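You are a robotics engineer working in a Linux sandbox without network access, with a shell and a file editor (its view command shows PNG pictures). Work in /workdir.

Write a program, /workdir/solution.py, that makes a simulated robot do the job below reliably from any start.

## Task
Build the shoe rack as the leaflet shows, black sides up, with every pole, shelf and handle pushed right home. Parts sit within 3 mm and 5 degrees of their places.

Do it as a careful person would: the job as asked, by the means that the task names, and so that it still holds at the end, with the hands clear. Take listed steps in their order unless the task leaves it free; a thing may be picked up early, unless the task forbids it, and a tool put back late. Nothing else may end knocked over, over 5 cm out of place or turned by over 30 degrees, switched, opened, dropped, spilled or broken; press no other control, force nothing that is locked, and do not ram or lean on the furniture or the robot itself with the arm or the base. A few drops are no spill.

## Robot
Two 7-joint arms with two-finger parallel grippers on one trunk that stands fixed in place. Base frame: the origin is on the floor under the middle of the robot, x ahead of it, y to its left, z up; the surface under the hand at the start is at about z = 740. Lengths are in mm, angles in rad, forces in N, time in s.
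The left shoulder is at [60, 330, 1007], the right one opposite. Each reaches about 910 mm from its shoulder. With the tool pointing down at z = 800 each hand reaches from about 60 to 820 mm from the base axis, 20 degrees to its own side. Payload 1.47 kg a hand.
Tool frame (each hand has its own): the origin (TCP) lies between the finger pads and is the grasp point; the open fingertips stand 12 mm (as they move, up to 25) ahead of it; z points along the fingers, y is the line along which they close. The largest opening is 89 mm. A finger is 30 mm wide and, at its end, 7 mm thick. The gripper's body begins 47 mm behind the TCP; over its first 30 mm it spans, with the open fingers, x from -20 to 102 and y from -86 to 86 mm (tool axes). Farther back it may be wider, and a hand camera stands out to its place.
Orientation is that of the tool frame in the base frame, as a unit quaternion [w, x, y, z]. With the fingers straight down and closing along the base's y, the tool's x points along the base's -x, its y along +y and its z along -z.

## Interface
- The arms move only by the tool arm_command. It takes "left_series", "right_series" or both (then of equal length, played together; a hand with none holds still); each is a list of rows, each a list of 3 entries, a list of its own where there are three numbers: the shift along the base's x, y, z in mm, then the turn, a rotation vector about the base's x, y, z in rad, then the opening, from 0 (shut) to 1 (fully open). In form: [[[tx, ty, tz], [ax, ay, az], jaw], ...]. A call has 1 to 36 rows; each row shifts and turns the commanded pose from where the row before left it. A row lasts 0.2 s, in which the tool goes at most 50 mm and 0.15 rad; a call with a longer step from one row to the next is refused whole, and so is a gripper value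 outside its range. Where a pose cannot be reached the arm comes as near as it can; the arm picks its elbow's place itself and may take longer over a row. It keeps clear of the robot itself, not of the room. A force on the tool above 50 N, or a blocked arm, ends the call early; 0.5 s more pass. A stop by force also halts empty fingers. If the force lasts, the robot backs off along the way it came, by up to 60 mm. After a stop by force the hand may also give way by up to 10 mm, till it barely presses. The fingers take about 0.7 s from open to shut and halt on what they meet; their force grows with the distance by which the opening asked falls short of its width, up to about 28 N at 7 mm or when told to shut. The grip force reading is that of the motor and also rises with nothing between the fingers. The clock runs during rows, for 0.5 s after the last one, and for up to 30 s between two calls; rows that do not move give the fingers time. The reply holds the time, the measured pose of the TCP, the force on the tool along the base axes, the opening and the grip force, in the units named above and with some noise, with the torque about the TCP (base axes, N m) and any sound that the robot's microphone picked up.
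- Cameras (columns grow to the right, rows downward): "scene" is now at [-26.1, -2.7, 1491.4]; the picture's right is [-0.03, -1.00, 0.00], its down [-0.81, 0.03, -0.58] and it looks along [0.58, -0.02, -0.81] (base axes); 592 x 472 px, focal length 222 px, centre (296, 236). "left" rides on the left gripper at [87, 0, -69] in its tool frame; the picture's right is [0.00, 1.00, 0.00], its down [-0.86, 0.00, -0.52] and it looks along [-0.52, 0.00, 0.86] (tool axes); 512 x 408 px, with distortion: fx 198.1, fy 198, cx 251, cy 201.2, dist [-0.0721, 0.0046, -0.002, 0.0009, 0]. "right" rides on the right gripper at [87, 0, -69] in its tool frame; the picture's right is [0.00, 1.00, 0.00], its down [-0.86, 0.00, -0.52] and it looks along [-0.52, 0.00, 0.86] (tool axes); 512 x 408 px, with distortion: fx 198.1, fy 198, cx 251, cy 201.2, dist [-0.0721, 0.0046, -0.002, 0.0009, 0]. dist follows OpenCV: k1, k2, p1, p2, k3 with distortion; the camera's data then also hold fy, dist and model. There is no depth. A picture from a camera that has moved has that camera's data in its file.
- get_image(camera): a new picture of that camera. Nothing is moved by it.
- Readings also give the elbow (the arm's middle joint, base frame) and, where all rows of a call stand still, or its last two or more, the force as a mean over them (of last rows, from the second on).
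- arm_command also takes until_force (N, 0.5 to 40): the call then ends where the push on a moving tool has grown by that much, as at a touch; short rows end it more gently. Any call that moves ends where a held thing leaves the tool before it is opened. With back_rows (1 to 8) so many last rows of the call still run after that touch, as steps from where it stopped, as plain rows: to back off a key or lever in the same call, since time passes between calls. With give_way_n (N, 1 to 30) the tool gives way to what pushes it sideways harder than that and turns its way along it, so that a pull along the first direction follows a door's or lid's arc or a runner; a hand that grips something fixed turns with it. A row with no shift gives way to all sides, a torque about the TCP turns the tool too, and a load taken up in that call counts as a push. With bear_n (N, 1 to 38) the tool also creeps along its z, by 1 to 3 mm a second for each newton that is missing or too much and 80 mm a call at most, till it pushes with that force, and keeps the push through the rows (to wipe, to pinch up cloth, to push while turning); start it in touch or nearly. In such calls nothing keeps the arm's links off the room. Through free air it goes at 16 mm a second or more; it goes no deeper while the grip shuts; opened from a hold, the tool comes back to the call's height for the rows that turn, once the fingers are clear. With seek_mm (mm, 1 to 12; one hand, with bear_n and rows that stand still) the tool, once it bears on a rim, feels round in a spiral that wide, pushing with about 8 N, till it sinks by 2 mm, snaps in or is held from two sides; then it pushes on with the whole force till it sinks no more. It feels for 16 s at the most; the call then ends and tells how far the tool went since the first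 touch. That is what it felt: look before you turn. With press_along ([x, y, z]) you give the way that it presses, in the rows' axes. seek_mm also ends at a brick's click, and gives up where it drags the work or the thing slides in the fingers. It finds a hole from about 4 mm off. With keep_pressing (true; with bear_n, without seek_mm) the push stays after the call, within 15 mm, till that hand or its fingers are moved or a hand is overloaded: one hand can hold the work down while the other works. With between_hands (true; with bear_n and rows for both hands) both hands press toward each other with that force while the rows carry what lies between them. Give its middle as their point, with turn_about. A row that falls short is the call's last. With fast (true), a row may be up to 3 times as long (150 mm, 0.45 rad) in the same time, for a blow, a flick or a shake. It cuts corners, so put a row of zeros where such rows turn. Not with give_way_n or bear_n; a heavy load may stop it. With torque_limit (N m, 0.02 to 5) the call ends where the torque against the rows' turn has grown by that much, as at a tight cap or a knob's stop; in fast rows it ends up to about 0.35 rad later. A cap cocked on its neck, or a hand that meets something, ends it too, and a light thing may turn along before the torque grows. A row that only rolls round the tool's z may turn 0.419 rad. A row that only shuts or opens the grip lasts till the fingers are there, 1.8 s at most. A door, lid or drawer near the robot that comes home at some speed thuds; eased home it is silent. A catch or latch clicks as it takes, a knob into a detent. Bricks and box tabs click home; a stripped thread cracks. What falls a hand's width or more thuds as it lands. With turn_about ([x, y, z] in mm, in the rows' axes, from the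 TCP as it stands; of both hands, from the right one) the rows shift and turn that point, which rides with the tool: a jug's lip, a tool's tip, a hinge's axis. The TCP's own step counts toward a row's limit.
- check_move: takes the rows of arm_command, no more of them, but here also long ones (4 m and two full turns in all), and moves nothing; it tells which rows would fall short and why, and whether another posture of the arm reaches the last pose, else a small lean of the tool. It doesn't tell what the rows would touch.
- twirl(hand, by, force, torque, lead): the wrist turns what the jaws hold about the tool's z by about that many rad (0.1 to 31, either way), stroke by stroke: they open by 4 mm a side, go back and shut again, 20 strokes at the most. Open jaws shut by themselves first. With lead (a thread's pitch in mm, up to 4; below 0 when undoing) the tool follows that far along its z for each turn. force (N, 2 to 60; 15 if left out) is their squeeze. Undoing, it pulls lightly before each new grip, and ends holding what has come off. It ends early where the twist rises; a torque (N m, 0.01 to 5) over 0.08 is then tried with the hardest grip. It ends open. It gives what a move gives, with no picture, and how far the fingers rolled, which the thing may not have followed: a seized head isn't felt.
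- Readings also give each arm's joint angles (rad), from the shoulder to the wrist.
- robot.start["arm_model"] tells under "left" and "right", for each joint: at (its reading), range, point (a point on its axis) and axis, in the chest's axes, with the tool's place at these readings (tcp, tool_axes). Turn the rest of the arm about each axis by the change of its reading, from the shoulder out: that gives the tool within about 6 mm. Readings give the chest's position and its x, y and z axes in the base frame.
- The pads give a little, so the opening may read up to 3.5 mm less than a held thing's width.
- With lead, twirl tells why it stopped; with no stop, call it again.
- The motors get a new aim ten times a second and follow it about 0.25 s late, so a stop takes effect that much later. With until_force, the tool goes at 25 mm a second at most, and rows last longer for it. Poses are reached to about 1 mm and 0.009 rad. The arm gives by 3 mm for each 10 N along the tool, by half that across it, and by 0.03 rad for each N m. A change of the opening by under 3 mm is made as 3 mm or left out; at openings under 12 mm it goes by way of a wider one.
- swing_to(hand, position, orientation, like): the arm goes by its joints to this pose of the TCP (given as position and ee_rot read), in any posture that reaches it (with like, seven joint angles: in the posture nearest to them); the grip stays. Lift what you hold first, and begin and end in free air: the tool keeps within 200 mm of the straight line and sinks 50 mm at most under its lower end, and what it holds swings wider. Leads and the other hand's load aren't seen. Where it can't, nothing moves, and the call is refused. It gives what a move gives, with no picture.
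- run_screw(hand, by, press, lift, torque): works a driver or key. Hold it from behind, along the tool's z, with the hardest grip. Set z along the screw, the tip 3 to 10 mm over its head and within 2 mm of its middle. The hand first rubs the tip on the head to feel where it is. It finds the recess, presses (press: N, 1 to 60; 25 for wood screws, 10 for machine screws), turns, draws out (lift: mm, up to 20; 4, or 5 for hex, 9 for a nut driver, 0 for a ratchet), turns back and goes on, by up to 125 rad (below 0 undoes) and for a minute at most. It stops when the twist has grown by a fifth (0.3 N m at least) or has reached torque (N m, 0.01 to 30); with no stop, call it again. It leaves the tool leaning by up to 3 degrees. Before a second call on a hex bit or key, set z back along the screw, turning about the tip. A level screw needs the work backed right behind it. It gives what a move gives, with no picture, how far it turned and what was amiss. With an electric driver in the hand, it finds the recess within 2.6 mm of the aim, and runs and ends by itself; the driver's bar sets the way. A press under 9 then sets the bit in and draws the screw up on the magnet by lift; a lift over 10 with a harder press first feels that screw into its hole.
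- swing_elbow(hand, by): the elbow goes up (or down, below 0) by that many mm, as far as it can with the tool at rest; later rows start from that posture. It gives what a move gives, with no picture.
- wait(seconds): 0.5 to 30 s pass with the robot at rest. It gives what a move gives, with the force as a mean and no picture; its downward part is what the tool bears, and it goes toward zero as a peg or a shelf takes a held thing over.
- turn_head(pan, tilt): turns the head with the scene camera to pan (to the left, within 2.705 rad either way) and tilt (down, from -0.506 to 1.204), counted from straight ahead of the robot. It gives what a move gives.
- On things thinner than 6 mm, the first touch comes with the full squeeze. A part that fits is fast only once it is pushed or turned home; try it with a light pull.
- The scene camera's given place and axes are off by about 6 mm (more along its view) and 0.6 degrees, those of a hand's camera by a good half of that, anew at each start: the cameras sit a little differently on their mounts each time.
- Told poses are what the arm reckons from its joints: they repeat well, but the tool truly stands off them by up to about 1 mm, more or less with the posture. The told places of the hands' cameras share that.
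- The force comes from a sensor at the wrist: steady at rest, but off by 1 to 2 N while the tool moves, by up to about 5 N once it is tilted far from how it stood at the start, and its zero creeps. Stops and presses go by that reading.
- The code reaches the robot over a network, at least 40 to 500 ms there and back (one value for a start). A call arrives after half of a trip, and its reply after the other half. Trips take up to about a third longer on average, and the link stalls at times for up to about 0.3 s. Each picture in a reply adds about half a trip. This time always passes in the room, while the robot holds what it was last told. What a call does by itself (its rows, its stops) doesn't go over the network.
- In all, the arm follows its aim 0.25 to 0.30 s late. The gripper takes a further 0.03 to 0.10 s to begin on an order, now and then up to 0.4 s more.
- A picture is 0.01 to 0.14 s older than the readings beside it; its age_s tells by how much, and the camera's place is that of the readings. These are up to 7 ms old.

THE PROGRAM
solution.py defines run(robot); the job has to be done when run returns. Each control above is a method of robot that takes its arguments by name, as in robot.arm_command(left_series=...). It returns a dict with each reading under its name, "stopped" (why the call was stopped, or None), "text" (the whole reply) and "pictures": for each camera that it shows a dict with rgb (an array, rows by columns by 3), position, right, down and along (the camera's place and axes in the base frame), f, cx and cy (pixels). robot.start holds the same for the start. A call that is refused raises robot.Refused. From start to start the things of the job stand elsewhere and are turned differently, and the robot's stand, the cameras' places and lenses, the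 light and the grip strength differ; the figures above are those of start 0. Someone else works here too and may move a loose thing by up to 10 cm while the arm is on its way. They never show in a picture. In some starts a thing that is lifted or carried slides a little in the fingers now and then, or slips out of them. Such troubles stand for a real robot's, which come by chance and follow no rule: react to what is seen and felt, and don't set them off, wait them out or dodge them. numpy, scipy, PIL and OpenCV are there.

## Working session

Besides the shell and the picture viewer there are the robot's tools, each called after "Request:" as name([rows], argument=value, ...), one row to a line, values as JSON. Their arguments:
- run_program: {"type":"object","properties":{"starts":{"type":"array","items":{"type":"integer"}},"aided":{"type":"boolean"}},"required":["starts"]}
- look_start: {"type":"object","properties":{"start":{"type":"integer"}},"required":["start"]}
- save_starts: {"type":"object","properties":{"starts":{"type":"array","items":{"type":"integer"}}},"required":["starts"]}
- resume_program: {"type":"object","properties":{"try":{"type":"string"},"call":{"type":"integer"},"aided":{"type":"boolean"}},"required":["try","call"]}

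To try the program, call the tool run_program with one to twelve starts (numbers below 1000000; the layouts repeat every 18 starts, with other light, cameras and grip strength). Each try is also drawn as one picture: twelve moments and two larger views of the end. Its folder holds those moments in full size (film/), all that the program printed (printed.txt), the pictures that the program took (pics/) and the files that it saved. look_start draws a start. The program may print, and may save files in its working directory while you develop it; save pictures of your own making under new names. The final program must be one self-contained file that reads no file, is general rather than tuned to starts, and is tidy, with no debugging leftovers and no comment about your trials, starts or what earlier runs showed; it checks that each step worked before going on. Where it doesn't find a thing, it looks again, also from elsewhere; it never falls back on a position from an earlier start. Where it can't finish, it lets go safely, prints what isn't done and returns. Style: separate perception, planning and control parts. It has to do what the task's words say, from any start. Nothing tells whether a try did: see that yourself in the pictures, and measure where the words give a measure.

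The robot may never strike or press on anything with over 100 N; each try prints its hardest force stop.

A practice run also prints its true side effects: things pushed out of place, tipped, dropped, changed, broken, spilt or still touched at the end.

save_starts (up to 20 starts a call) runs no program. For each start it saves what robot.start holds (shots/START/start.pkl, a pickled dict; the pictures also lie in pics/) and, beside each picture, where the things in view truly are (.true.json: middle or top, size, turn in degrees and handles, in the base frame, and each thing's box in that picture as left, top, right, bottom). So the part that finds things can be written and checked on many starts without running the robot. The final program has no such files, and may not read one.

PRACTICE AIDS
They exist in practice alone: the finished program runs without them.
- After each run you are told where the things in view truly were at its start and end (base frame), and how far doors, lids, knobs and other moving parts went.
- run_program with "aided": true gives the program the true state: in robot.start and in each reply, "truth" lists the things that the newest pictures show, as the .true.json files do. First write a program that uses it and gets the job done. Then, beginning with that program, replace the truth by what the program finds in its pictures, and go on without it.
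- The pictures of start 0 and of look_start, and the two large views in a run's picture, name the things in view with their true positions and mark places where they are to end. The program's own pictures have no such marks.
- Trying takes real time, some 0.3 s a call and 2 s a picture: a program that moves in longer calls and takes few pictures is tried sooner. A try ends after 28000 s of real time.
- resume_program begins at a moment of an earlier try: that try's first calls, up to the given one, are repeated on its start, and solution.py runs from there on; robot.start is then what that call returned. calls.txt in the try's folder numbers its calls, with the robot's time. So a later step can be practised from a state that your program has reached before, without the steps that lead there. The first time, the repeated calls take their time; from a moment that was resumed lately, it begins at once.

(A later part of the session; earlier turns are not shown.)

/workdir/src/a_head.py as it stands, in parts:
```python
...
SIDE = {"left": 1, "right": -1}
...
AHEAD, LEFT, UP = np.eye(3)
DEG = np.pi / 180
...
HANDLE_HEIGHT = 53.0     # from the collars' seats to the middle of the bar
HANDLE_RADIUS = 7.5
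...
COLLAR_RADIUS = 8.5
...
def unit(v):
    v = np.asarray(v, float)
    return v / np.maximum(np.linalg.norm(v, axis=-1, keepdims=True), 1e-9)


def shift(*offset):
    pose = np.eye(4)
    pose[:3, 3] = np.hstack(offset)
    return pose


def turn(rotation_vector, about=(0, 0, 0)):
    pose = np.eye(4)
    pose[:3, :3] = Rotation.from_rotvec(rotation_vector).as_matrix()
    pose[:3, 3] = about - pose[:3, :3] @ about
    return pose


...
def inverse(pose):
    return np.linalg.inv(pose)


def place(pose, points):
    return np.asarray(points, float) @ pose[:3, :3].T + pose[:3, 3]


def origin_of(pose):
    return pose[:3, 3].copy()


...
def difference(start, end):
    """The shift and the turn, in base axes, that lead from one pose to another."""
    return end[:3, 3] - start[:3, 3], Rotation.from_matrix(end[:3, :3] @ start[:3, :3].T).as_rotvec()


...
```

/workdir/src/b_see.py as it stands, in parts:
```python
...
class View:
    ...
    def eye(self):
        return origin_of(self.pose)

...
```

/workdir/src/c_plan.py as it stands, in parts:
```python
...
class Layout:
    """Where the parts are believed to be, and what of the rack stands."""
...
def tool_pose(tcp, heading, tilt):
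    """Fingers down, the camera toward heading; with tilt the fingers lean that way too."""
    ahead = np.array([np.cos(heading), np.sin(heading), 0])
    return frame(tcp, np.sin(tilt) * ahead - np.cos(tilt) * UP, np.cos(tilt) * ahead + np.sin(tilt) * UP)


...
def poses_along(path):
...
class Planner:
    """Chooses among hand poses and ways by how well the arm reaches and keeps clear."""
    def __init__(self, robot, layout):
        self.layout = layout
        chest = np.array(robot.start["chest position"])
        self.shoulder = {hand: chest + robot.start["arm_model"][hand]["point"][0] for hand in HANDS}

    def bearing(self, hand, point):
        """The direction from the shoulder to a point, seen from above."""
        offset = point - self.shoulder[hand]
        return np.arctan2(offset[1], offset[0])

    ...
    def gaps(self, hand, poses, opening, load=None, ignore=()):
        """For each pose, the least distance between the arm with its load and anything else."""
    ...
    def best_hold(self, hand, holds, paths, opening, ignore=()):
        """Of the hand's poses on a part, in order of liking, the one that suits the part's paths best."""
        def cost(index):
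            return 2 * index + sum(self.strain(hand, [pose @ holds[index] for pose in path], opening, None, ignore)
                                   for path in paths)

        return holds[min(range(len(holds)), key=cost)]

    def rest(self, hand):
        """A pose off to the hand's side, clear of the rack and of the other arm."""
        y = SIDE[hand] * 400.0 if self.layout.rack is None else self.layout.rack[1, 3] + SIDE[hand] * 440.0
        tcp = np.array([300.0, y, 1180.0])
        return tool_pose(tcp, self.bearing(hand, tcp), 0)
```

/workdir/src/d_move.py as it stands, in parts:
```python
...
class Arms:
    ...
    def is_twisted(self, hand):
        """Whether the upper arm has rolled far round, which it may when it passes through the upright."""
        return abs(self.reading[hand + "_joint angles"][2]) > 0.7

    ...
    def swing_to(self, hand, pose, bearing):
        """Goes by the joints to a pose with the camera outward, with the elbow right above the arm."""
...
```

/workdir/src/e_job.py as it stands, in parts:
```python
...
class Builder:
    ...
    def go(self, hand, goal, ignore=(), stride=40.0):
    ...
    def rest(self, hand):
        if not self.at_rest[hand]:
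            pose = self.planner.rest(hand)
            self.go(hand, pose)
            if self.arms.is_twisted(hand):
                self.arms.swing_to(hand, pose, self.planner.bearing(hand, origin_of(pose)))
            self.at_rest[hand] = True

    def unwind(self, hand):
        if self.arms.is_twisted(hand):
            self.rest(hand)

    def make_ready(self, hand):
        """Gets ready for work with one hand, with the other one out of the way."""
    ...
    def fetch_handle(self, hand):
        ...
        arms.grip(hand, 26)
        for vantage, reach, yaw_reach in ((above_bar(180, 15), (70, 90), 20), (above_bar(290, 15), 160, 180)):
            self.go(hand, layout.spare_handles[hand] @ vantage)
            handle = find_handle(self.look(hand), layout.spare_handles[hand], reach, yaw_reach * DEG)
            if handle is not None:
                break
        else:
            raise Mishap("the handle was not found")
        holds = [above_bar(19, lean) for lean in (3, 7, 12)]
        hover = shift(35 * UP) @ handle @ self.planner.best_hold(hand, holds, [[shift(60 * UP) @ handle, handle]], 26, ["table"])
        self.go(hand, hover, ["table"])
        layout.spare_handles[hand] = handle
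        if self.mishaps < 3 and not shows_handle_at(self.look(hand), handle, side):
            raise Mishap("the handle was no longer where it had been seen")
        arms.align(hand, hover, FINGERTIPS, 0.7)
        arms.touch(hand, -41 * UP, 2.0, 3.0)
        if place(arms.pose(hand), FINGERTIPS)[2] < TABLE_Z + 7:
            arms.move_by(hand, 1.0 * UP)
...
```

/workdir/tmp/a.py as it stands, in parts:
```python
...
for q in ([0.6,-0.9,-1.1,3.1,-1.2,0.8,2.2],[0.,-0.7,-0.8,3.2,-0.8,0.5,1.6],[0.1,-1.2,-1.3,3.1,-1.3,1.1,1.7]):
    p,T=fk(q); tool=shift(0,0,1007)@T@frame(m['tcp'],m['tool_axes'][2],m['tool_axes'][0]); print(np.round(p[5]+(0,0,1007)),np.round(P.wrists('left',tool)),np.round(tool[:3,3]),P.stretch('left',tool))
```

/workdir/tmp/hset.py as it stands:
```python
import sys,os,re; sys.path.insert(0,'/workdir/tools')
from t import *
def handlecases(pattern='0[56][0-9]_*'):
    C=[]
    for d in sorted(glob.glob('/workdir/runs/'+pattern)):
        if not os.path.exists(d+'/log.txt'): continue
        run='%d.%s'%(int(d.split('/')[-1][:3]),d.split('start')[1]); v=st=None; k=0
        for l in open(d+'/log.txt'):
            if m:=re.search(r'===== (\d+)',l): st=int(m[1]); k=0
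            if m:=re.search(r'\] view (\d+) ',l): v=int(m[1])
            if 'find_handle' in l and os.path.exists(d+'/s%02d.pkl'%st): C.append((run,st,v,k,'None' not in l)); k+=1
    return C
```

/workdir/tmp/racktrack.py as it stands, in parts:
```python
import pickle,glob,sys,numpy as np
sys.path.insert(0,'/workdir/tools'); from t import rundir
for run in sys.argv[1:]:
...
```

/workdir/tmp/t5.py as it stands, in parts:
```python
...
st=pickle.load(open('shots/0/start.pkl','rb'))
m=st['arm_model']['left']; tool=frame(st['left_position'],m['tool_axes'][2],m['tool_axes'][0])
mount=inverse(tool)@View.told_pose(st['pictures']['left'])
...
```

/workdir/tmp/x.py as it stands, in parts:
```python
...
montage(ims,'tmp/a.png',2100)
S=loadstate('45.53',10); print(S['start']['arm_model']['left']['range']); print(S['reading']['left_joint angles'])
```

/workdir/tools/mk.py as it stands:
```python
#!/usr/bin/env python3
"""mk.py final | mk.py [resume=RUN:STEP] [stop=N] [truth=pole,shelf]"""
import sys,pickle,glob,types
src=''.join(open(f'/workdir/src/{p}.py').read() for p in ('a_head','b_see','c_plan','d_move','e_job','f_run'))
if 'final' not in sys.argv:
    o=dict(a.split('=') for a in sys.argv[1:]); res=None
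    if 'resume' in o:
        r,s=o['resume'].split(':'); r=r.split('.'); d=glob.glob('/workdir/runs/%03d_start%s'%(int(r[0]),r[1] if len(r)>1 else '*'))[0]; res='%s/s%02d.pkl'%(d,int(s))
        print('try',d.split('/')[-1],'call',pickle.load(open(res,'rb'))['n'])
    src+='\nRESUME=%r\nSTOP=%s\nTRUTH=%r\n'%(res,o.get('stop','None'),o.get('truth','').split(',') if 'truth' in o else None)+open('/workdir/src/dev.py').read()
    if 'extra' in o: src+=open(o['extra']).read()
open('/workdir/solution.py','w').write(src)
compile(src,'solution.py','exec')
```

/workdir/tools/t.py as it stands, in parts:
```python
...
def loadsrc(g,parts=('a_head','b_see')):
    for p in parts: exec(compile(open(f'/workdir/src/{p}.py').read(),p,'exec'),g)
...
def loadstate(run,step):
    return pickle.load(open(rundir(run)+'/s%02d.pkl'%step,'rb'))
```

```bash
cd /workdir; cat > tmp/sw.py <<'E'
import sys; sys.path.insert(0,'/workdir/tools')
from t import *
loadsrc(globals(),('a_head','b_see','c_plan')); np.set_printoptions(precision=2,suppress=True,linewidth=200)
s=loadstate('70.135',18); st=s['start']; m=st['arm_model']['left']; ch=np.array(st['chest position'])
T0=shift(m['tcp']); T0[:3,:3]=np.array(m['tool_axes']).T
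def fk(q,upto=7):
    T=np.eye(4)
    for a,p,at,qq in list(zip(m['axis'],m['point'],m['at'],q))[:upto]: T=T@turn(unit(a)*(qq-at),np.array(p))
    return shift(ch)@T
tool=lambda q: fk(q)@T0
print(origin_of(tool(s['reading']['left_joint angles'])),s['reading']['left_position'])
S=ch+m['point'][0]
def swv(q):
    T=fk(q,4); W=place(T,m['point'][5])-S; E=place(T,m['point'][3])-S; w=unit(W); e=unit(E-w*(E@w)); up=unit(UP-w*w[2]); return np.arctan2(e@np.cross(up,w),e@up)
def ik(P,sw,q0):
    r=least_squares(lambda q:np.r_[np.concatenate(difference(tool(q),P))*np.repeat([1,300],3),300*(swv(q)-sw)],q0); return r.x
for tcp in ((300,368,1180),(300,540,1180),(343,613,1200),(340,660,1200),(300,650,1250),(300,600,1300),(380,650,1150),(280,700,1200)):
    tcp=np.array(tcp,float); b=np.arctan2(*(tcp-S)[1::-1]); P=tool_pose(tcp,b,0); q1=ik(P,0,[-b,-.5,0,1.9,0,1.7,0]); out=[]
    for sw in (0,-27,-40):
        qn=ik(P,sw*DEG,q1); q0=qn*[1,-1,1,1,1,1,1]+np.array([np.pi,0,-np.pi,0,0,0,0]); q0=ik(P,sw*DEG,q0)
        path=np.array([origin_of(tool(q0+(q1-q0)*t))-tcp for t in np.linspace(0,1,21)]); k=np.linalg.norm(path,axis=1).argmax(); out.append('%s j1 %.1f j2 %.2f j3 %.1f'%(path[k].astype(int),*q0[:3]))
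    print(tcp,'j2 %.2f'%q1[1],*out,sep=' | ')
E
python3 tmp/sw.py
```

```text
[ 425.49  124.05 1232.88] [425.8, 124.0, 1233.0]
[ 300.  368. 1180.] | j2 -0.69 | [  53    8 -193] j1 3.0 j2 0.69 j3 -3.1 | [  49   26 -191] j1 2.5 j2 0.73 j3 -2.9 | [  45   34 -191] j1 2.2 j2 0.78 j3 -2.8
[ 300.  540. 1180.] | j2 -0.46 | [  32   28 -157] j1 2.4 j2 0.46 j3 -3.1 | [  18   41 -159] j1 1.7 j2 0.54 j3 -2.7 | [   9   47 -163] j1 1.4 j2 0.63 j3 -2.5
[ 343.  613. 1200.] | j2 -0.17 | [ 18  18 -69] j1 2.4 j2 0.17 j3 -3.1 | [  7  32 -86] j1 1.1 j2 0.34 j3 -2.2 | [   0   40 -101] j1 0.9 j2 0.47 j3 -2.1
[ 340.  660. 1200.] | j2 -0.05 | [  6   7 -23] j1 2.3 j2 0.05 j3 -3.1 | [  0  24 -58] j1 0.7 j2 0.31 j3 -1.9 | [ -5  32 -77] j1 0.6 j2 0.45 j3 -1.9
[ 300.  650. 1250.] | j2 -0.07 | [  9  13 -29] j1 2.2 j2 0.07 j3 -3.1 | [  2  30 -54] j1 0.7 j2 0.28 j3 -2.0 | [ -3  40 -69] j1 0.6 j2 0.40 j3 -2.0
[ 300.  600. 1300.] | j2 -0.07 | [ 12  14 -25] j1 2.3 j2 0.07 j3 -3.1 | [  6  33 -43] j1 0.8 j2 0.24 j3 -2.0 | [  2  43 -55] j1 0.6 j2 0.34 j3 -2.0
[ 380.  650. 1150.] | j2 -0.05 | [  4   4 -21] j1 2.3 j2 0.05 j3 -3.1 | [  0  18 -63] j1 0.8 j2 0.34 j3 -1.8 | [ -7  25 -85] j1 0.7 j2 0.49 j3 -1.9
[ 280.  700. 1200.] | j2 -0.06 | [  5   9 -27] j1 2.1 j2 0.06 j3 -3.1 | [ -3  24 -60] j1 0.6 j2 0.31 j3 -1.9 | [-10  31 -79] j1 0.4 j2 0.45 j3 -1.9
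```

```bash
cd /workdir; python3 - <<'E'
def rep(a,b):
    global s
    assert s.count(a)==1,(s.count(a),a); s=s.replace(a,b)
p='src/e_job.py'; s=open(p).read()
rep('''            if self.arms.is_twisted(hand):
                self.arms.swing_to(hand, pose, self.planner.bearing(hand, origin_of(pose)))
            self.at_rest[hand] = True
''','''            if self.arms.is_twisted(hand):
                self.go(hand, self.planner.arm_upright(hand))
                self.set_posture(hand, self.planner.arm_upright(hand))
                self.go(hand, pose)
            self.at_rest[hand] = True

    def set_posture(self, hand, pose):
        self.arms.swing_to(hand, pose, self.planner.bearing(hand, origin_of(pose)))
''')
rep('''            pose = self.planner.rest(hand)
            self.arms.swing_to(hand, pose, self.planner.bearing(hand, origin_of(pose)))
        for pan''','''            self.set_posture(hand, self.planner.rest(hand))
        for pan''')
rep('''        holds = [above_bar(19, lean) for lean in (3, 7, 12)]
''','''        holds = [shift(side * offset * LEFT) @ above_bar(19, lean) for offset in (0, 15, 30) for lean in (3, 7, 12)]
''')
open(p,'w').write(s)
p='src/c_plan.py'; s=open(p).read()
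s=s.rstrip('\n')+'''

    def arm_upright(self, hand):
        """A pose far from the rack with the upper arm upright, so that it can roll back while the hand hardly moves."""
        tcp = np.array([300.0, SIDE[hand] * 600.0, 1300.0])
        return tool_pose(tcp, self.bearing(hand, tcp), 0)
'''
open(p,'w').write(s)
E
cat > tmp/h3.py <<'E'
import sys; sys.path.insert(0,'/workdir/tmp')
from hset import *
import types
G={}; loadsrc(G,('a_head','b_see','c_plan')); globals().update({k:v for k,v in G.items() if not k.startswith('__')})
for d in sorted(glob.glob('/workdir/runs/069_*')+glob.glob('/workdir/runs/070_start13[3-8]')):
    run='%d.%s'%(int(d.split('/')[-1][:3]),d.split('start')[1]); s=loadstate(run,17); L=Layout(); L.__dict__.update(s['layout']); P=Planner(types.SimpleNamespace(start=s['start']),L); out=[]
    for hand,side in SIDE.items():
        handle=loadstate(run,19)['layout']['spare_handles'][hand]
        bar = np.array([HANDLE_HEIGHT, side * 8, HANDLE_RADIUS - COLLAR_RADIUS])
        above_bar=lambda height, lean: turn(-lean * DEG * LEFT, bar) @ tool_pose(bar + height * UP, side * 90 * DEG, 0)
        keys=[(o,l) for o in (0,15,30,45) for l in (3,7,12)]; holds=[shift(side * o * LEFT) @ above_bar(19, l) for o,l in keys]
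        h=P.best_hold(hand,holds[:9],[[shift(60 * UP) @ handle, handle]],26,['table']); k=[i for i,x in enumerate(holds) if x is h][0]
        g=lambda h: int(P.gaps(hand,poses_along([shift(60*UP)@handle@h,handle@h]),26,None,['table']).min())
        out.append('%s gap %d  (12: %s) at %s'%(keys[k],g(h),[g(x) for x in holds[2::3]],place(inverse(L.rack),origin_of(handle))[:2].astype(int)))
    print(run,*out,sep=' | ')
E
python3 tmp/h3.py
```

```text
69.121 | (0, 3) gap 39  (12: [46, 45, 42, 37]) at [-256  143] | (0, 12) gap 14  (12: [14, 13, 12, 11]) at [-216 -105]
69.122 | (0, 3) gap 34  (12: [41, 43, 45, 47]) at [-248   83] | (0, 12) gap 14  (12: [14, 12, 0, -3]) at [-215 -156]
69.123 | (0, 7) gap 18  (12: [19, 19, 20, 20]) at [-223   86] | (30, 12) gap -1  (12: [-3, -4, -1, 10]) at [-209 -177]
69.124 | (30, 12) gap 9  (12: [-15, -5, 9, 20]) at [-199  193] | (0, 3) gap 27  (12: [32, 32, 32, 32]) at [-240  -72]
69.125 | (0, 12) gap 22  (12: [22, 25, 29, 36]) at [-233  161] | (0, 7) gap 15  (12: [16, 16, 16, 15]) at [-219  -84]
69.126 | (0, 12) gap 9  (12: [9, -2, -4, -3]) at [-210  166] | (0, 12) gap 7  (12: [7, 6, 6, 6]) at [-202  -79]
69.127 | (0, 12) gap 10  (12: [10, 10, -1, -7]) at [-205  143] | (0, 12) gap 12  (12: [12, 12, 12, 4]) at [-212 -128]
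69.128 | (0, 3) gap 26  (12: [30, 31, 28, 24]) at [-238  135] | (0, 3) gap 27  (12: [32, 34, 35, 33]) at [-238 -113]
69.129 | (0, 3) gap 22  (12: [25, 24, 21, 23]) at [-230  139] | (0, 12) gap 11  (12: [11, 9, -5, -13]) at [-210 -167]
69.130 | (0, 12) gap 13  (12: [13, 12, 7, -4]) at [-213  144] | (0, 3) gap 19  (12: [23, 22, 21, 21]) at [-229 -108]
69.131 | (0, 12) gap 11  (12: [11, 10, -1, -3]) at [-209  144] | (0, 3) gap 23  (12: [27, 26, 26, 25]) at [-234 -115]
69.132 | (0, 12) gap 2  (12: [2, 0, 0, 8]) at [-214  175] | (0, 12) gap 3  (12: [3, 2, 2, 1]) at [-198  -83]
70.133 | (0, 3) gap 27  (12: [32, 33, 33, 28]) at [-240  126] | (30, 12) gap 0  (12: [-8, -8, 0, 14]) at [-205 -182]
70.134 | (0, 12) gap 15  (12: [15, 15, 16, 11]) at [-217  120] | (0, 12) gap 0  (12: [0, -1, -1, -3]) at [-193 -132]
70.135 | (0, 12) gap 12  (12: [12, 1, -6, -7]) at [-212  169] | (0, 12) gap 25  (12: [25, 20, 19, 21]) at [-231 -152]
70.136 | (30, 12) gap 0  (12: [-4, -7, 0, 15]) at [-209  203] | (0, 12) gap 25  (12: [25, 18, 17, 18]) at [-231 -157]
70.137 | (0, 12) gap 16  (12: [16, 15, 13, 1]) at [-219  142] | (0, 7) gap 18  (12: [19, 20, 21, 20]) at [-223 -111]
70.138 | (0, 3) gap 22  (12: [26, 26, 21, 17]) at [-232  139] | (0, 3) gap 22  (12: [31, 24, 21, 19]) at [-240 -175]
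```

```bash
cd /workdir; python3 tools/mk.py
```

```text
(no output)
```

Request:
run_program(starts=[135,144,145,146,147,148,149,150,151,154,159,160], aided=true)

```text
start 135: the program ran to its end; ended at 1142 s after 772 calls; force stops 0; side effects: none; picture: runs/071_start135/film.png
truly, at the start (base frame, mm): cloth shelf middle [480.0, -70.0, 763.0], turned -90.0 degrees; cloth shelf middle [475.0, 405.0, 763.0], turned 0.0 degrees; cloth shelf middle [462.0, -534.0, 763.0], turned 7.0 degrees; steel pole middle [665.0, 95.0, 825.0], turned -93.0 degrees; steel pole middle [665.0, 44.0, 825.0], turned -93.0 degrees; steel pole middle [660.0, -3.0, 825.0], turned -93.0 degrees; steel pole middle [657.0, -54.0, 825.0], turned -93.0 degrees; sleeved panel middle [555.0, 204.0, 812.0], turned -86.0 degrees; sleeved panel middle [552.0, -315.0, 812.0], turned -91.0 degrees; steel pole middle [655.0, -104.0, 825.0], turned -93.0 degrees; steel pole middle [655.0, -152.0, 825.0], turned -93.0 degrees; steel pole middle [653.0, -206.0, 825.0], turned -93.0 degrees; steel pole middle [650.0, -254.0, 825.0], turned -93.0 degrees; sleeved panel middle [552.0, 254.0, 812.0], turned -86.0 degrees; sleeved panel middle [551.0, -365.0, 812.0], turned -91.0 degrees; rack handle middle [292.0, 93.0, 748.0], turned -6.0 degrees
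truly, at the end (base frame, mm): cloth shelf middle [482.0, -70.0, 763.0], turned -90.0 degrees; cloth shelf middle [481.0, -70.0, 934.0], turned -90.0 degrees; cloth shelf middle [481.0, -70.0, 1105.0], turned 90.0 degrees; sleeved panel middle [481.0, 133.0, 846.0], turned -90.0 degrees; sleeved panel middle [482.0, -272.0, 846.0], turned -90.0 degrees; sleeved panel middle [480.0, 132.0, 1017.0], turned -90.0 degrees; sleeved panel middle [482.0, -271.0, 1017.0], turned -90.0 degrees; rack handle middle [481.0, 133.0, 1152.0], turned 90.0 degrees; rack handle middle [481.0, -272.0, 1151.0], turned -90.0 degrees
NOT DONE []
calls 772 clock 1142.0 cpu 31

start 144: the program ran to its end; ended at 1311 s after 772 calls; force stops 0; side effects: none; picture: runs/071_start144/film.png
truly, at the start (base frame, mm): cloth shelf middle [461.0, -37.0, 763.0], turned -90.0 degrees; cloth shelf middle [470.0, 460.0, 763.0], turned 1.0 degrees; cloth shelf middle [473.0, -503.0, 763.0], turned -1.0 degrees; steel pole middle [667.0, 102.0, 825.0], turned -86.0 degrees; steel pole middle [674.0, 52.0, 825.0], turned -86.0 degrees; steel pole middle [675.0, 5.0, 825.0], turned -86.0 degrees; steel pole middle [679.0, -46.0, 825.0], turned -86.0 degrees; sleeved panel middle [525.0, 258.0, 812.0], turned -88.0 degrees; sleeved panel middle [470.0, -299.0, 812.0], turned -90.0 degrees; steel pole middle [683.0, -96.0, 825.0], turned -86.0 degrees; steel pole middle [689.0, -144.0, 825.0], turned -86.0 degrees; steel pole middle [694.0, -197.0, 825.0], turned -86.0 degrees; steel pole middle [698.0, -245.0, 825.0], turned -86.0 degrees; sleeved panel middle [524.0, 308.0, 812.0], turned -88.0 degrees; sleeved panel middle [470.0, -349.0, 812.0], turned -90.0 degrees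; rack handle middle [279.0, 130.0, 748.0], turned -1.0 degrees
truly, at the end (base frame, mm): cloth shelf middle [460.0, -35.0, 763.0], turned -91.0 degrees; cloth shelf middle [459.0, -35.0, 934.0], turned -91.0 degrees; cloth shelf middle [459.0, -36.0, 1105.0], turned 89.0 degrees; sleeved panel middle [462.0, 167.0, 846.0], turned -90.0 degrees; sleeved panel middle [458.0, -239.0, 846.0], turned -90.0 degrees; sleeved panel middle [462.0, 167.0, 1017.0], turned -91.0 degrees; sleeved panel middle [457.0, -237.0, 1017.0], turned -91.0 degrees; rack handle middle [461.0, 167.0, 1152.0], turned 89.0 degrees; rack handle middle [457.0, -238.0, 1151.0], turned -91.0 degrees
NOT DONE []
calls 772 clock 1310.7 cpu 31

start 145: the program ran to its end; ended at 1153 s after 772 calls; force stops 0; side effects: none; picture: runs/071_start145/film.png
truly, at the start (base frame, mm): cloth shelf middle [529.0, -8.0, 763.0], turned -88.0 degrees; cloth shelf middle [494.0, 447.0, 763.0], turned 0.0 degrees; cloth shelf middle [534.0, -512.0, 763.0], turned 0.0 degrees; steel pole middle [696.0, 181.0, 825.0], turned -92.0 degrees; steel pole middle [696.0, 130.0, 825.0], turned -92.0 degrees; steel pole middle [692.0, 83.0, 825.0], turned -92.0 degrees; steel pole middle [690.0, 32.0, 825.0], turned -92.0 degrees; sleeved panel middle [544.0, 250.0, 812.0], turned -90.0 degrees; sleeved panel middle [654.0, -284.0, 812.0], turned -83.0 degrees; steel pole middle [689.0, -18.0, 825.0], turned -92.0 degrees; steel pole middle [690.0, -66.0, 825.0], turned -92.0 degrees; steel pole middle [689.0, -120.0, 825.0], turned -92.0 degrees; steel pole middle [687.0, -168.0, 825.0], turned -92.0 degrees; sleeved panel middle [543.0, 300.0, 812.0], turned -90.0 degrees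; sleeved panel middle [660.0, -333.0, 812.0], turned -83.0 degrees; rack handle middle [346.0, 129.0, 748.0], turned 3.0 degrees
truly, at the end (base frame, mm): cloth shelf middle [530.0, -7.0, 763.0], turned -88.0 degrees; cloth shelf middle [530.0, -7.0, 934.0], turned -88.0 degrees; cloth shelf middle [529.0, -7.0, 1105.0], turned 92.0 degrees; sleeved panel middle [525.0, 196.0, 846.0], turned -89.0 degrees; sleeved panel middle [535.0, -209.0, 846.0], turned -89.0 degrees; steel pole middle [636.0, -206.0, 848.0], turned -152.0 degrees; steel pole middle [433.0, -212.0, 1019.0], turned -94.0 degrees; sleeved panel middle [524.0, 197.0, 1017.0], turned -89.0 degrees; sleeved panel middle [535.0, -208.0, 1017.0], turned -88.0 degrees; rack handle middle [524.0, 196.0, 1152.0], turned 92.0 degrees; rack handle middle [535.0, -209.0, 1151.0], turned -88.0 degrees
NOT DONE []
calls 772 clock 1152.8 cpu 30

start 146: the program ran to its end; ended at 1412 s after 800 calls; force stops 0; side effects: none; picture: runs/071_start146/film.png
truly, at the start (base frame, mm): cloth shelf middle [501.0, -74.0, 763.0], turned -92.0 degrees; cloth shelf middle [471.0, 409.0, 763.0], turned 0.0 degrees; cloth shelf middle [472.0, -548.0, 763.0], turned 3.0 degrees; steel pole middle [663.0, 73.0, 825.0], turned -91.0 degrees; steel pole middle [665.0, 22.0, 825.0], turned -91.0 degrees; steel pole middle [662.0, -25.0, 825.0], turned -91.0 degrees; steel pole middle [661.0, -76.0, 825.0], turned -91.0 degrees; sleeved panel middle [476.0, 186.0, 812.0], turned -94.0 degrees; sleeved panel middle [493.0, -333.0, 812.0], turned -92.0 degrees; steel pole middle [660.0, -126.0, 825.0], turned -91.0 degrees; steel pole middle [662.0, -174.0, 825.0], turned -91.0 degrees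; steel pole middle [663.0, -228.0, 825.0], turned -91.0 degrees; steel pole middle [662.0, -276.0, 825.0], turned -91.0 degrees; sleeved panel middle [480.0, 236.0, 812.0], turned -94.0 degrees; sleeved panel middle [492.0, -383.0, 812.0], turned -92.0 degrees; rack handle middle [293.0, 71.0, 748.0], turned 0.0 degrees
truly, at the end (base frame, mm): cloth shelf middle [503.0, -75.0, 763.0], turned -92.0 degrees; cloth shelf middle [502.0, -75.0, 934.0], turned -92.0 degrees; cloth shelf middle [502.0, -75.0, 1105.0], turned 88.0 degrees; sleeved panel middle [509.0, 127.0, 846.0], turned -91.0 degrees; sleeved panel middle [497.0, -278.0, 846.0], turned -91.0 degrees; steel pole middle [395.0, -274.0, 1019.0], turned -92.0 degrees; sleeved panel middle [508.0, 127.0, 1017.0], turned -92.0 degrees; sleeved panel middle [497.0, -277.0, 1017.0], turned -91.0 degrees; rack handle middle [508.0, 128.0, 1152.0], turned 88.0 degrees; rack handle middle [496.0, -277.0, 1151.0], turned -92.0 degrees
(step 9 call 255) shelf 2: the part slipped out of the left hand
NOT DONE []
calls 800 clock 1411.8 cpu 32

start 147: the program ran to its end; ended at 1083 s after 756 calls; force stops 0; side effects: none; picture: runs/071_start147/film.png
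truly, at the start (base frame, mm): cloth shelf middle [482.0, 37.0, 763.0], turned -92.0 degrees; cloth shelf middle [468.0, 514.0, 763.0], turned 1.0 degrees; cloth shelf middle [504.0, -453.0, 763.0], turned -1.0 degrees; steel pole middle [689.0, 180.0, 825.0], turned -94.0 degrees; steel pole middle [688.0, 130.0, 825.0], turned -94.0 degrees; steel pole middle [682.0, 83.0, 825.0], turned -94.0 degrees; steel pole middle [679.0, 32.0, 825.0], turned -94.0 degrees; sleeved panel middle [549.0, 298.0, 812.0], turned -92.0 degrees; sleeved panel middle [533.0, -240.0, 812.0], turned -88.0 degrees; steel pole middle [675.0, -18.0, 825.0], turned -94.0 degrees; steel pole middle [675.0, -66.0, 825.0], turned -94.0 degrees; steel pole middle [672.0, -120.0, 825.0], turned -94.0 degrees; steel pole middle [669.0, -167.0, 825.0], turned -94.0 degrees; sleeved panel middle [550.0, 348.0, 812.0], turned -92.0 degrees; sleeved panel middle [534.0, -290.0, 812.0], turned -88.0 degrees; rack handle middle [281.0, 183.0, 748.0], turned 6.0 degrees
truly, at the end (base frame, mm): cloth shelf middle [482.0, 36.0, 763.0], turned -92.0 degrees; cloth shelf middle [482.0, 36.0, 934.0], turned -92.0 degrees; cloth shelf middle [482.0, 36.0, 1105.0], turned 88.0 degrees; sleeved panel middle [490.0, 238.0, 846.0], turned -92.0 degrees; sleeved panel middle [475.0, -167.0, 846.0], turned -92.0 degrees; steel pole middle [373.0, -163.0, 1019.0], turned -116.0 degrees; sleeved panel middle [489.0, 237.0, 1017.0], turned -92.0 degrees; sleeved panel middle [474.0, -166.0, 1017.0], turned -92.0 degrees; rack handle middle [489.0, 238.0, 1152.0], turned 88.0 degrees; rack handle middle [475.0, -166.0, 1151.0], turned -92.0 degrees
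NOT DONE []
calls 756 clock 1083.2 cpu 30

start 148: the program ran to its end; ended at 1291 s after 800 calls; force stops 0; side effects: none; picture: runs/071_start148/film.png
truly, at the start (base frame, mm): cloth shelf middle [484.0, -45.0, 763.0], turned -90.0 degrees; cloth shelf middle [479.0, 466.0, 763.0], turned 1.0 degrees; cloth shelf middle [490.0, -511.0, 763.0], turned 0.0 degrees; steel pole middle [683.0, 124.0, 825.0], turned -93.0 degrees; steel pole middle [683.0, 73.0, 825.0], turned -92.0 degrees; steel pole middle [678.0, 26.0, 825.0], turned -92.0 degrees; steel pole middle [676.0, -25.0, 825.0], turned -92.0 degrees; sleeved panel middle [494.0, 240.0, 812.0], turned -98.0 degrees; sleeved panel middle [458.0, -301.0, 812.0], turned -91.0 degrees; steel pole middle [674.0, -75.0, 825.0], turned -92.0 degrees; steel pole middle [675.0, -123.0, 825.0], turned -92.0 degrees; steel pole middle [674.0, -177.0, 825.0], turned -93.0 degrees; steel pole middle [672.0, -225.0, 825.0], turned -92.0 degrees; sleeved panel middle [501.0, 290.0, 812.0], turned -98.0 degrees; sleeved panel middle [457.0, -351.0, 812.0], turned -91.0 degrees; rack handle middle [294.0, 97.0, 748.0], turned -4.0 degrees
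truly, at the end (base frame, mm): cloth shelf middle [485.0, -47.0, 763.0], turned -90.0 degrees; cloth shelf middle [485.0, -47.0, 934.0], turned -90.0 degrees; cloth shelf middle [484.0, -47.0, 1105.0], turned 90.0 degrees; sleeved panel middle [484.0, 155.0, 846.0], turned -89.0 degrees; sleeved panel middle [487.0, -250.0, 846.0], turned -90.0 degrees; steel pole middle [384.0, -250.0, 1019.0], turned -123.0 degrees; sleeved panel middle [484.0, 155.0, 1017.0], turned -89.0 degrees; sleeved panel middle [485.0, -249.0, 1017.0], turned -90.0 degrees; rack handle middle [484.0, 155.0, 1152.0], turned 90.0 degrees; rack handle middle [485.0, -250.0, 1151.0], turned -90.0 degrees
(step 15 call 487) left panel on shelf 2: the part slipped out of the left hand
NOT DONE []
calls 800 clock 1290.9 cpu 38

start 149: the program ran to its end; ended at 1262 s after 741 calls; force stops 0; side effects: none; picture: runs/071_start149/film.png
truly, at the start (base frame, mm): cloth shelf middle [486.0, -18.0, 763.0], turned -89.0 degrees; cloth shelf middle [475.0, 455.0, 763.0], turned 0.0 degrees; cloth shelf middle [662.0, -508.0, 763.0], turned -179.0 degrees; steel pole middle [648.0, 176.0, 825.0], turned -90.0 degrees; steel pole middle [650.0, 125.0, 825.0], turned -90.0 degrees; steel pole middle [648.0, 78.0, 825.0], turned -90.0 degrees; steel pole middle [648.0, 27.0, 825.0], turned -90.0 degrees; sleeved panel middle [562.0, 248.0, 812.0], turned -97.0 degrees; sleeved panel middle [480.0, -287.0, 812.0], turned -85.0 degrees; steel pole middle [648.0, -23.0, 825.0], turned -90.0 degrees; steel pole middle [650.0, -71.0, 825.0], turned -90.0 degrees; steel pole middle [651.0, -125.0, 825.0], turned -90.0 degrees; steel pole middle [651.0, -173.0, 825.0],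 turned -90.0 degrees; sleeved panel middle [568.0, 298.0, 812.0], turned -97.0 degrees; sleeved panel middle [485.0, -336.0, 812.0], turned -85.0 degrees; rack handle middle [301.0, 123.0, 748.0], turned 3.0 degrees
truly, at the end (base frame, mm): cloth shelf middle [486.0, -20.0, 763.0], turned -90.0 degrees; cloth shelf middle [486.0, -19.0, 934.0], turned -90.0 degrees; cloth shelf middle [486.0, -19.0, 1105.0], turned -90.0 degrees; sleeved panel middle [486.0, 183.0, 846.0], turned -90.0 degrees; sleeved panel middle [487.0, -222.0, 846.0], turned -90.0 degrees; steel pole middle [386.0, -222.0, 1019.0], turned -91.0 degrees; sleeved panel middle [485.0, 183.0, 1017.0], turned -90.0 degrees; sleeved panel middle [487.0, -221.0, 1017.0], turned -89.0 degrees; rack handle middle [485.0, 183.0, 1152.0], turned 90.0 degrees; rack handle middle [487.0, -222.0, 1151.0], turned -90.0 degrees
NOT DONE []
calls 741 clock 1262.0 cpu 30

start 150: the program ran to its end; ended at 1150 s after 773 calls; force stops 0; side effects: none; picture: runs/071_start150/film.png
truly, at the start (base frame, mm): cloth shelf middle [480.0, -13.0, 763.0], turned -92.0 degrees; cloth shelf middle [468.0, 462.0, 763.0], turned -2.0 degrees; cloth shelf middle [446.0, -478.0, 763.0], turned 1.0 degrees; steel pole middle [700.0, 145.0, 825.0], turned -92.0 degrees; steel pole middle [700.0, 95.0, 825.0], turned -92.0 degrees; steel pole middle [697.0, 47.0, 825.0], turned -92.0 degrees; steel pole middle [695.0, -3.0, 825.0], turned -92.0 degrees; sleeved panel middle [519.0, 244.0, 812.0], turned -86.0 degrees; sleeved panel middle [505.0, -272.0, 812.0], turned -86.0 degrees; steel pole middle [694.0, -53.0, 825.0], turned -92.0 degrees; steel pole middle [695.0, -101.0,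 825.0], turned -92.0 degrees; steel pole middle [695.0, -155.0, 825.0], turned -92.0 degrees; steel pole middle [693.0, -203.0, 825.0], turned -92.0 degrees; sleeved panel middle [516.0, 294.0, 812.0], turned -86.0 degrees; sleeved panel middle [508.0, -322.0, 812.0], turned -86.0 degrees; rack handle middle [297.0, 164.0, 748.0], turned 0.0 degrees
truly, at the end (base frame, mm): cloth shelf middle [482.0, -18.0, 763.0], turned -91.0 degrees; cloth shelf middle [482.0, -17.0, 934.0], turned -91.0 degrees; cloth shelf middle [481.0, -18.0, 1105.0], turned 89.0 degrees; sleeved panel middle [487.0, 185.0, 846.0], turned -91.0 degrees; sleeved panel middle [477.0, -220.0, 846.0], turned -92.0 degrees; steel pole middle [375.0, -217.0, 1019.0], turned -138.0 degrees; sleeved panel middle [487.0, 186.0, 1017.0], turned -91.0 degrees; sleeved panel middle [477.0, -221.0, 1017.0], turned -92.0 degrees; rack handle middle [487.0, 185.0, 1152.0], turned 89.0 degrees; rack handle middle [476.0, -220.0, 1151.0], turned -91.0 degrees
NOT DONE []
calls 773 clock 1149.9 cpu 30

start 151: the program ran to its end; ended at 1371 s after 765 calls; force stops 0; side effects: none; picture: runs/071_start151/film.png
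truly, at the start (base frame, mm): cloth shelf middle [477.0, -14.0, 763.0], turned -93.0 degrees; cloth shelf middle [475.0, 455.0, 763.0], turned 0.0 degrees; cloth shelf middle [486.0, -493.0, 763.0], turned 0.0 degrees; steel pole middle [647.0, 117.0, 825.0], turned -71.0 degrees; steel pole middle [665.0, 70.0, 825.0], turned -71.0 degrees; steel pole middle [678.0, 25.0, 825.0], turned -71.0 degrees; steel pole middle [695.0, -23.0, 825.0], turned -71.0 degrees; sleeved panel middle [500.0, 247.0, 812.0], turned -85.0 degrees; sleeved panel middle [507.0, -289.0, 812.0], turned -85.0 degrees; steel pole middle [711.0, -70.0, 825.0], turned -71.0 degrees; steel pole middle [729.0, -115.0, 825.0], turned -71.0 degrees; steel pole middle [748.0, -166.0, 825.0], turned -71.0 degrees; steel pole middle [763.0, -211.0, 825.0], turned -71.0 degrees; sleeved panel middle [496.0, 296.0, 812.0], turned -85.0 degrees; sleeved panel middle [512.0, -339.0, 812.0], turned -85.0 degrees; rack handle middle [267.0, 124.0, 748.0], turned 0.0 degrees
truly, at the end (base frame, mm): cloth shelf middle [480.0, -18.0, 763.0], turned -92.0 degrees; cloth shelf middle [480.0, -18.0, 934.0], turned -92.0 degrees; cloth shelf middle [480.0, -18.0, 1105.0], turned 88.0 degrees; sleeved panel middle [489.0, 183.0, 846.0], turned -92.0 degrees; sleeved panel middle [473.0, -221.0, 846.0], turned -93.0 degrees; steel pole middle [371.0, -216.0, 1019.0], turned -49.0 degrees; sleeved panel middle [489.0, 184.0, 1017.0], turned -92.0 degrees; sleeved panel middle [473.0, -220.0, 1017.0], turned -92.0 degrees; rack handle middle [488.0, 185.0, 1152.0], turned 88.0 degrees; rack handle middle [472.0, -220.0, 1151.0], turned -92.0 degrees
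NOT DONE []
calls 765 clock 1370.9 cpu 31

start 154: the program ran to its end; ended at 1332 s after 751 calls; force stops 0; side effects: none; picture: runs/071_start154/film.png
truly, at the start (base frame, mm): cloth shelf middle [480.0, -20.0, 763.0], turned -90.0 degrees; cloth shelf middle [446.0, 461.0, 763.0], turned -3.0 degrees; cloth shelf middle [549.0, -495.0, 763.0], turned 0.0 degrees; steel pole middle [695.0, 138.0, 825.0], turned -97.0 degrees; steel pole middle [691.0, 88.0, 825.0], turned -97.0 degrees; steel pole middle [683.0, 41.0, 825.0], turned -97.0 degrees; steel pole middle [677.0, -9.0, 825.0], turned -97.0 degrees; sleeved panel middle [524.0, 239.0, 812.0], turned -97.0 degrees; sleeved panel middle [523.0, -288.0, 812.0], turned -85.0 degrees; steel pole middle [671.0, -59.0, 825.0], turned -97.0 degrees; steel pole middle [668.0, -107.0, 825.0], turned -97.0 degrees; steel pole middle [663.0, -161.0, 825.0], turned -97.0 degrees; steel pole middle [657.0, -208.0, 825.0], turned -97.0 degrees; sleeved panel middle [530.0, 289.0, 812.0], turned -97.0 degrees; sleeved panel middle [527.0, -337.0, 812.0], turned -85.0 degrees; rack handle middle [299.0, 176.0, 748.0], turned -9.0 degrees
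truly, at the end (base frame, mm): cloth shelf middle [483.0, -21.0, 763.0], turned -90.0 degrees; cloth shelf middle [483.0, -21.0, 934.0], turned -90.0 degrees; cloth shelf middle [483.0, -21.0, 1105.0], turned 90.0 degrees; sleeved panel middle [484.0, 182.0, 846.0], turned -90.0 degrees; sleeved panel middle [483.0, -224.0, 846.0], turned -90.0 degrees; sleeved panel middle [483.0, 183.0, 1017.0], turned -90.0 degrees; sleeved panel middle [482.0, -222.0, 1017.0], turned -90.0 degrees; rack handle middle [483.0, 182.0, 1152.0], turned 90.0 degrees; rack handle middle [482.0, -223.0, 1151.0], turned -90.0 degrees
NOT DONE []
calls 751 clock 1332.2 cpu 31

start 159: the program ran to its end; ended at 1426 s after 784 calls; force stops 0; side effects: none; picture: runs/071_start159/film.png
truly, at the start (base frame, mm): cloth shelf middle [467.0, 98.0, 763.0], turned -91.0 degrees; cloth shelf middle [446.0, 572.0, 763.0], turned 1.0 degrees; cloth shelf middle [556.0, -379.0, 763.0], turned -1.0 degrees; steel pole middle [692.0, 140.0, 825.0], turned -94.0 degrees; steel pole middle [690.0, 90.0, 825.0], turned -94.0 degrees; steel pole middle [684.0, 43.0, 825.0], turned -94.0 degrees; steel pole middle [681.0, -8.0, 825.0], turned -94.0 degrees; sleeved panel middle [514.0, 358.0, 812.0], turned -88.0 degrees; sleeved panel middle [500.0, -185.0, 812.0], turned -90.0 degrees; steel pole middle [677.0, -58.0, 825.0], turned -94.0 degrees; steel pole middle [676.0, -106.0, 825.0], turned -94.0 degrees; steel pole middle [673.0, -160.0, 825.0], turned -95.0 degrees; steel pole middle [669.0, -208.0, 825.0], turned -94.0 degrees; sleeved panel middle [512.0, 408.0, 812.0], turned -88.0 degrees; sleeved panel middle [500.0, -235.0, 812.0], turned -90.0 degrees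; rack handle middle [270.0, 186.0, 748.0], turned 1.0 degrees
truly, at the end (base frame, mm): cloth shelf middle [470.0, 97.0, 763.0], turned -91.0 degrees; cloth shelf middle [470.0, 97.0, 934.0], turned -91.0 degrees; cloth shelf middle [470.0, 97.0, 1105.0], turned 89.0 degrees; sleeved panel middle [473.0, 300.0, 846.0], turned -91.0 degrees; sleeved panel middle [468.0, -106.0, 846.0], turned -91.0 degrees; steel pole middle [366.0, -104.0, 1019.0], turned -123.0 degrees; sleeved panel middle [472.0, 300.0, 1017.0], turned -91.0 degrees; sleeved panel middle [468.0, -105.0, 1017.0], turned -90.0 degrees; rack handle middle [472.0, 299.0, 1152.0], turned 89.0 degrees; rack handle middle [467.0, -106.0, 1151.0], turned -91.0 degrees
(step 7 call 209) right panel on shelf 1: the part slipped out of the right hand
NOT DONE []
calls 784 clock 1425.6 cpu 32

start 160: the program ran to its end; ended at 1190 s after 761 calls; force stops 0; side effects: none; picture: runs/071_start160/film.png
truly, at the start (base frame, mm): cloth shelf middle [480.0, -20.0, 763.0], turned -90.0 degrees; cloth shelf middle [481.0, 435.0, 763.0], turned 1.0 degrees; cloth shelf middle [529.0, -478.0, 763.0], turned 0.0 degrees; steel pole middle [666.0, 167.0, 825.0], turned -87.0 degrees; steel pole middle [671.0, 117.0, 825.0], turned -87.0 degrees; steel pole middle [670.0, 70.0, 825.0], turned -87.0 degrees; steel pole middle [673.0, 19.0, 825.0], turned -87.0 degrees; sleeved panel middle [504.0, 231.0, 812.0], turned -87.0 degrees; sleeved panel middle [492.0, -270.0, 812.0], turned -89.0 degrees; steel pole middle [675.0, -31.0, 825.0], turned -87.0 degrees; steel pole middle [680.0, -79.0, 825.0], turned -87.0 degrees; steel pole middle [683.0, -133.0, 825.0], turned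 -88.0 degrees; steel pole middle [685.0, -181.0, 825.0], turned -87.0 degrees; sleeved panel middle [502.0, 281.0, 812.0], turned -87.0 degrees; sleeved panel middle [493.0, -320.0, 812.0], turned -89.0 degrees; rack handle middle [307.0, 171.0, 748.0], turned 3.0 degrees
truly, at the end (base frame, mm): cloth shelf middle [480.0, -19.0, 763.0], turned -90.0 degrees; cloth shelf middle [480.0, -18.0, 934.0], turned -90.0 degrees; cloth shelf middle [480.0, -19.0, 1105.0], turned 90.0 degrees; sleeved panel middle [481.0, 184.0, 846.0], turned -90.0 degrees; sleeved panel middle [480.0, -222.0, 846.0], turned -90.0 degrees; steel pole middle [378.0, -221.0, 1019.0], turned -138.0 degrees; sleeved panel middle [480.0, 183.0, 1017.0], turned -90.0 degrees; sleeved panel middle [480.0, -220.0, 1017.0], turned -90.0 degrees; rack handle middle [480.0, 184.0, 1152.0], turned 90.0 degrees; rack handle middle [479.0, -221.0, 1151.0], turned -90.0 degrees
NOT DONE []
calls 761 clock 1190.1 cpu 31
```

```bash
cd /workdir && ls && ls runs | tail -20 && wc -l src/*.py && grep -h leant runs/071_*/log.txt | head -40
```

```text
pics
runs
shots
solution.py
src
start0
tmp
tools
070_start136
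070_start137
070_start138
070_start139
070_start140
070_start141
070_start142
070_start143
071_start135
071_start144
071_start145
071_start146
071_start147
071_start148
071_start149
071_start150
071_start151
071_start154
071_start159
071_start160
  161 src/a_head.py
  521 src/b_see.py
  270 src/c_plan.py
  183 src/d_move.py
  105 src/dev.py
  673 src/e_job.py
    5 src/f_run.py
 1918 total
```

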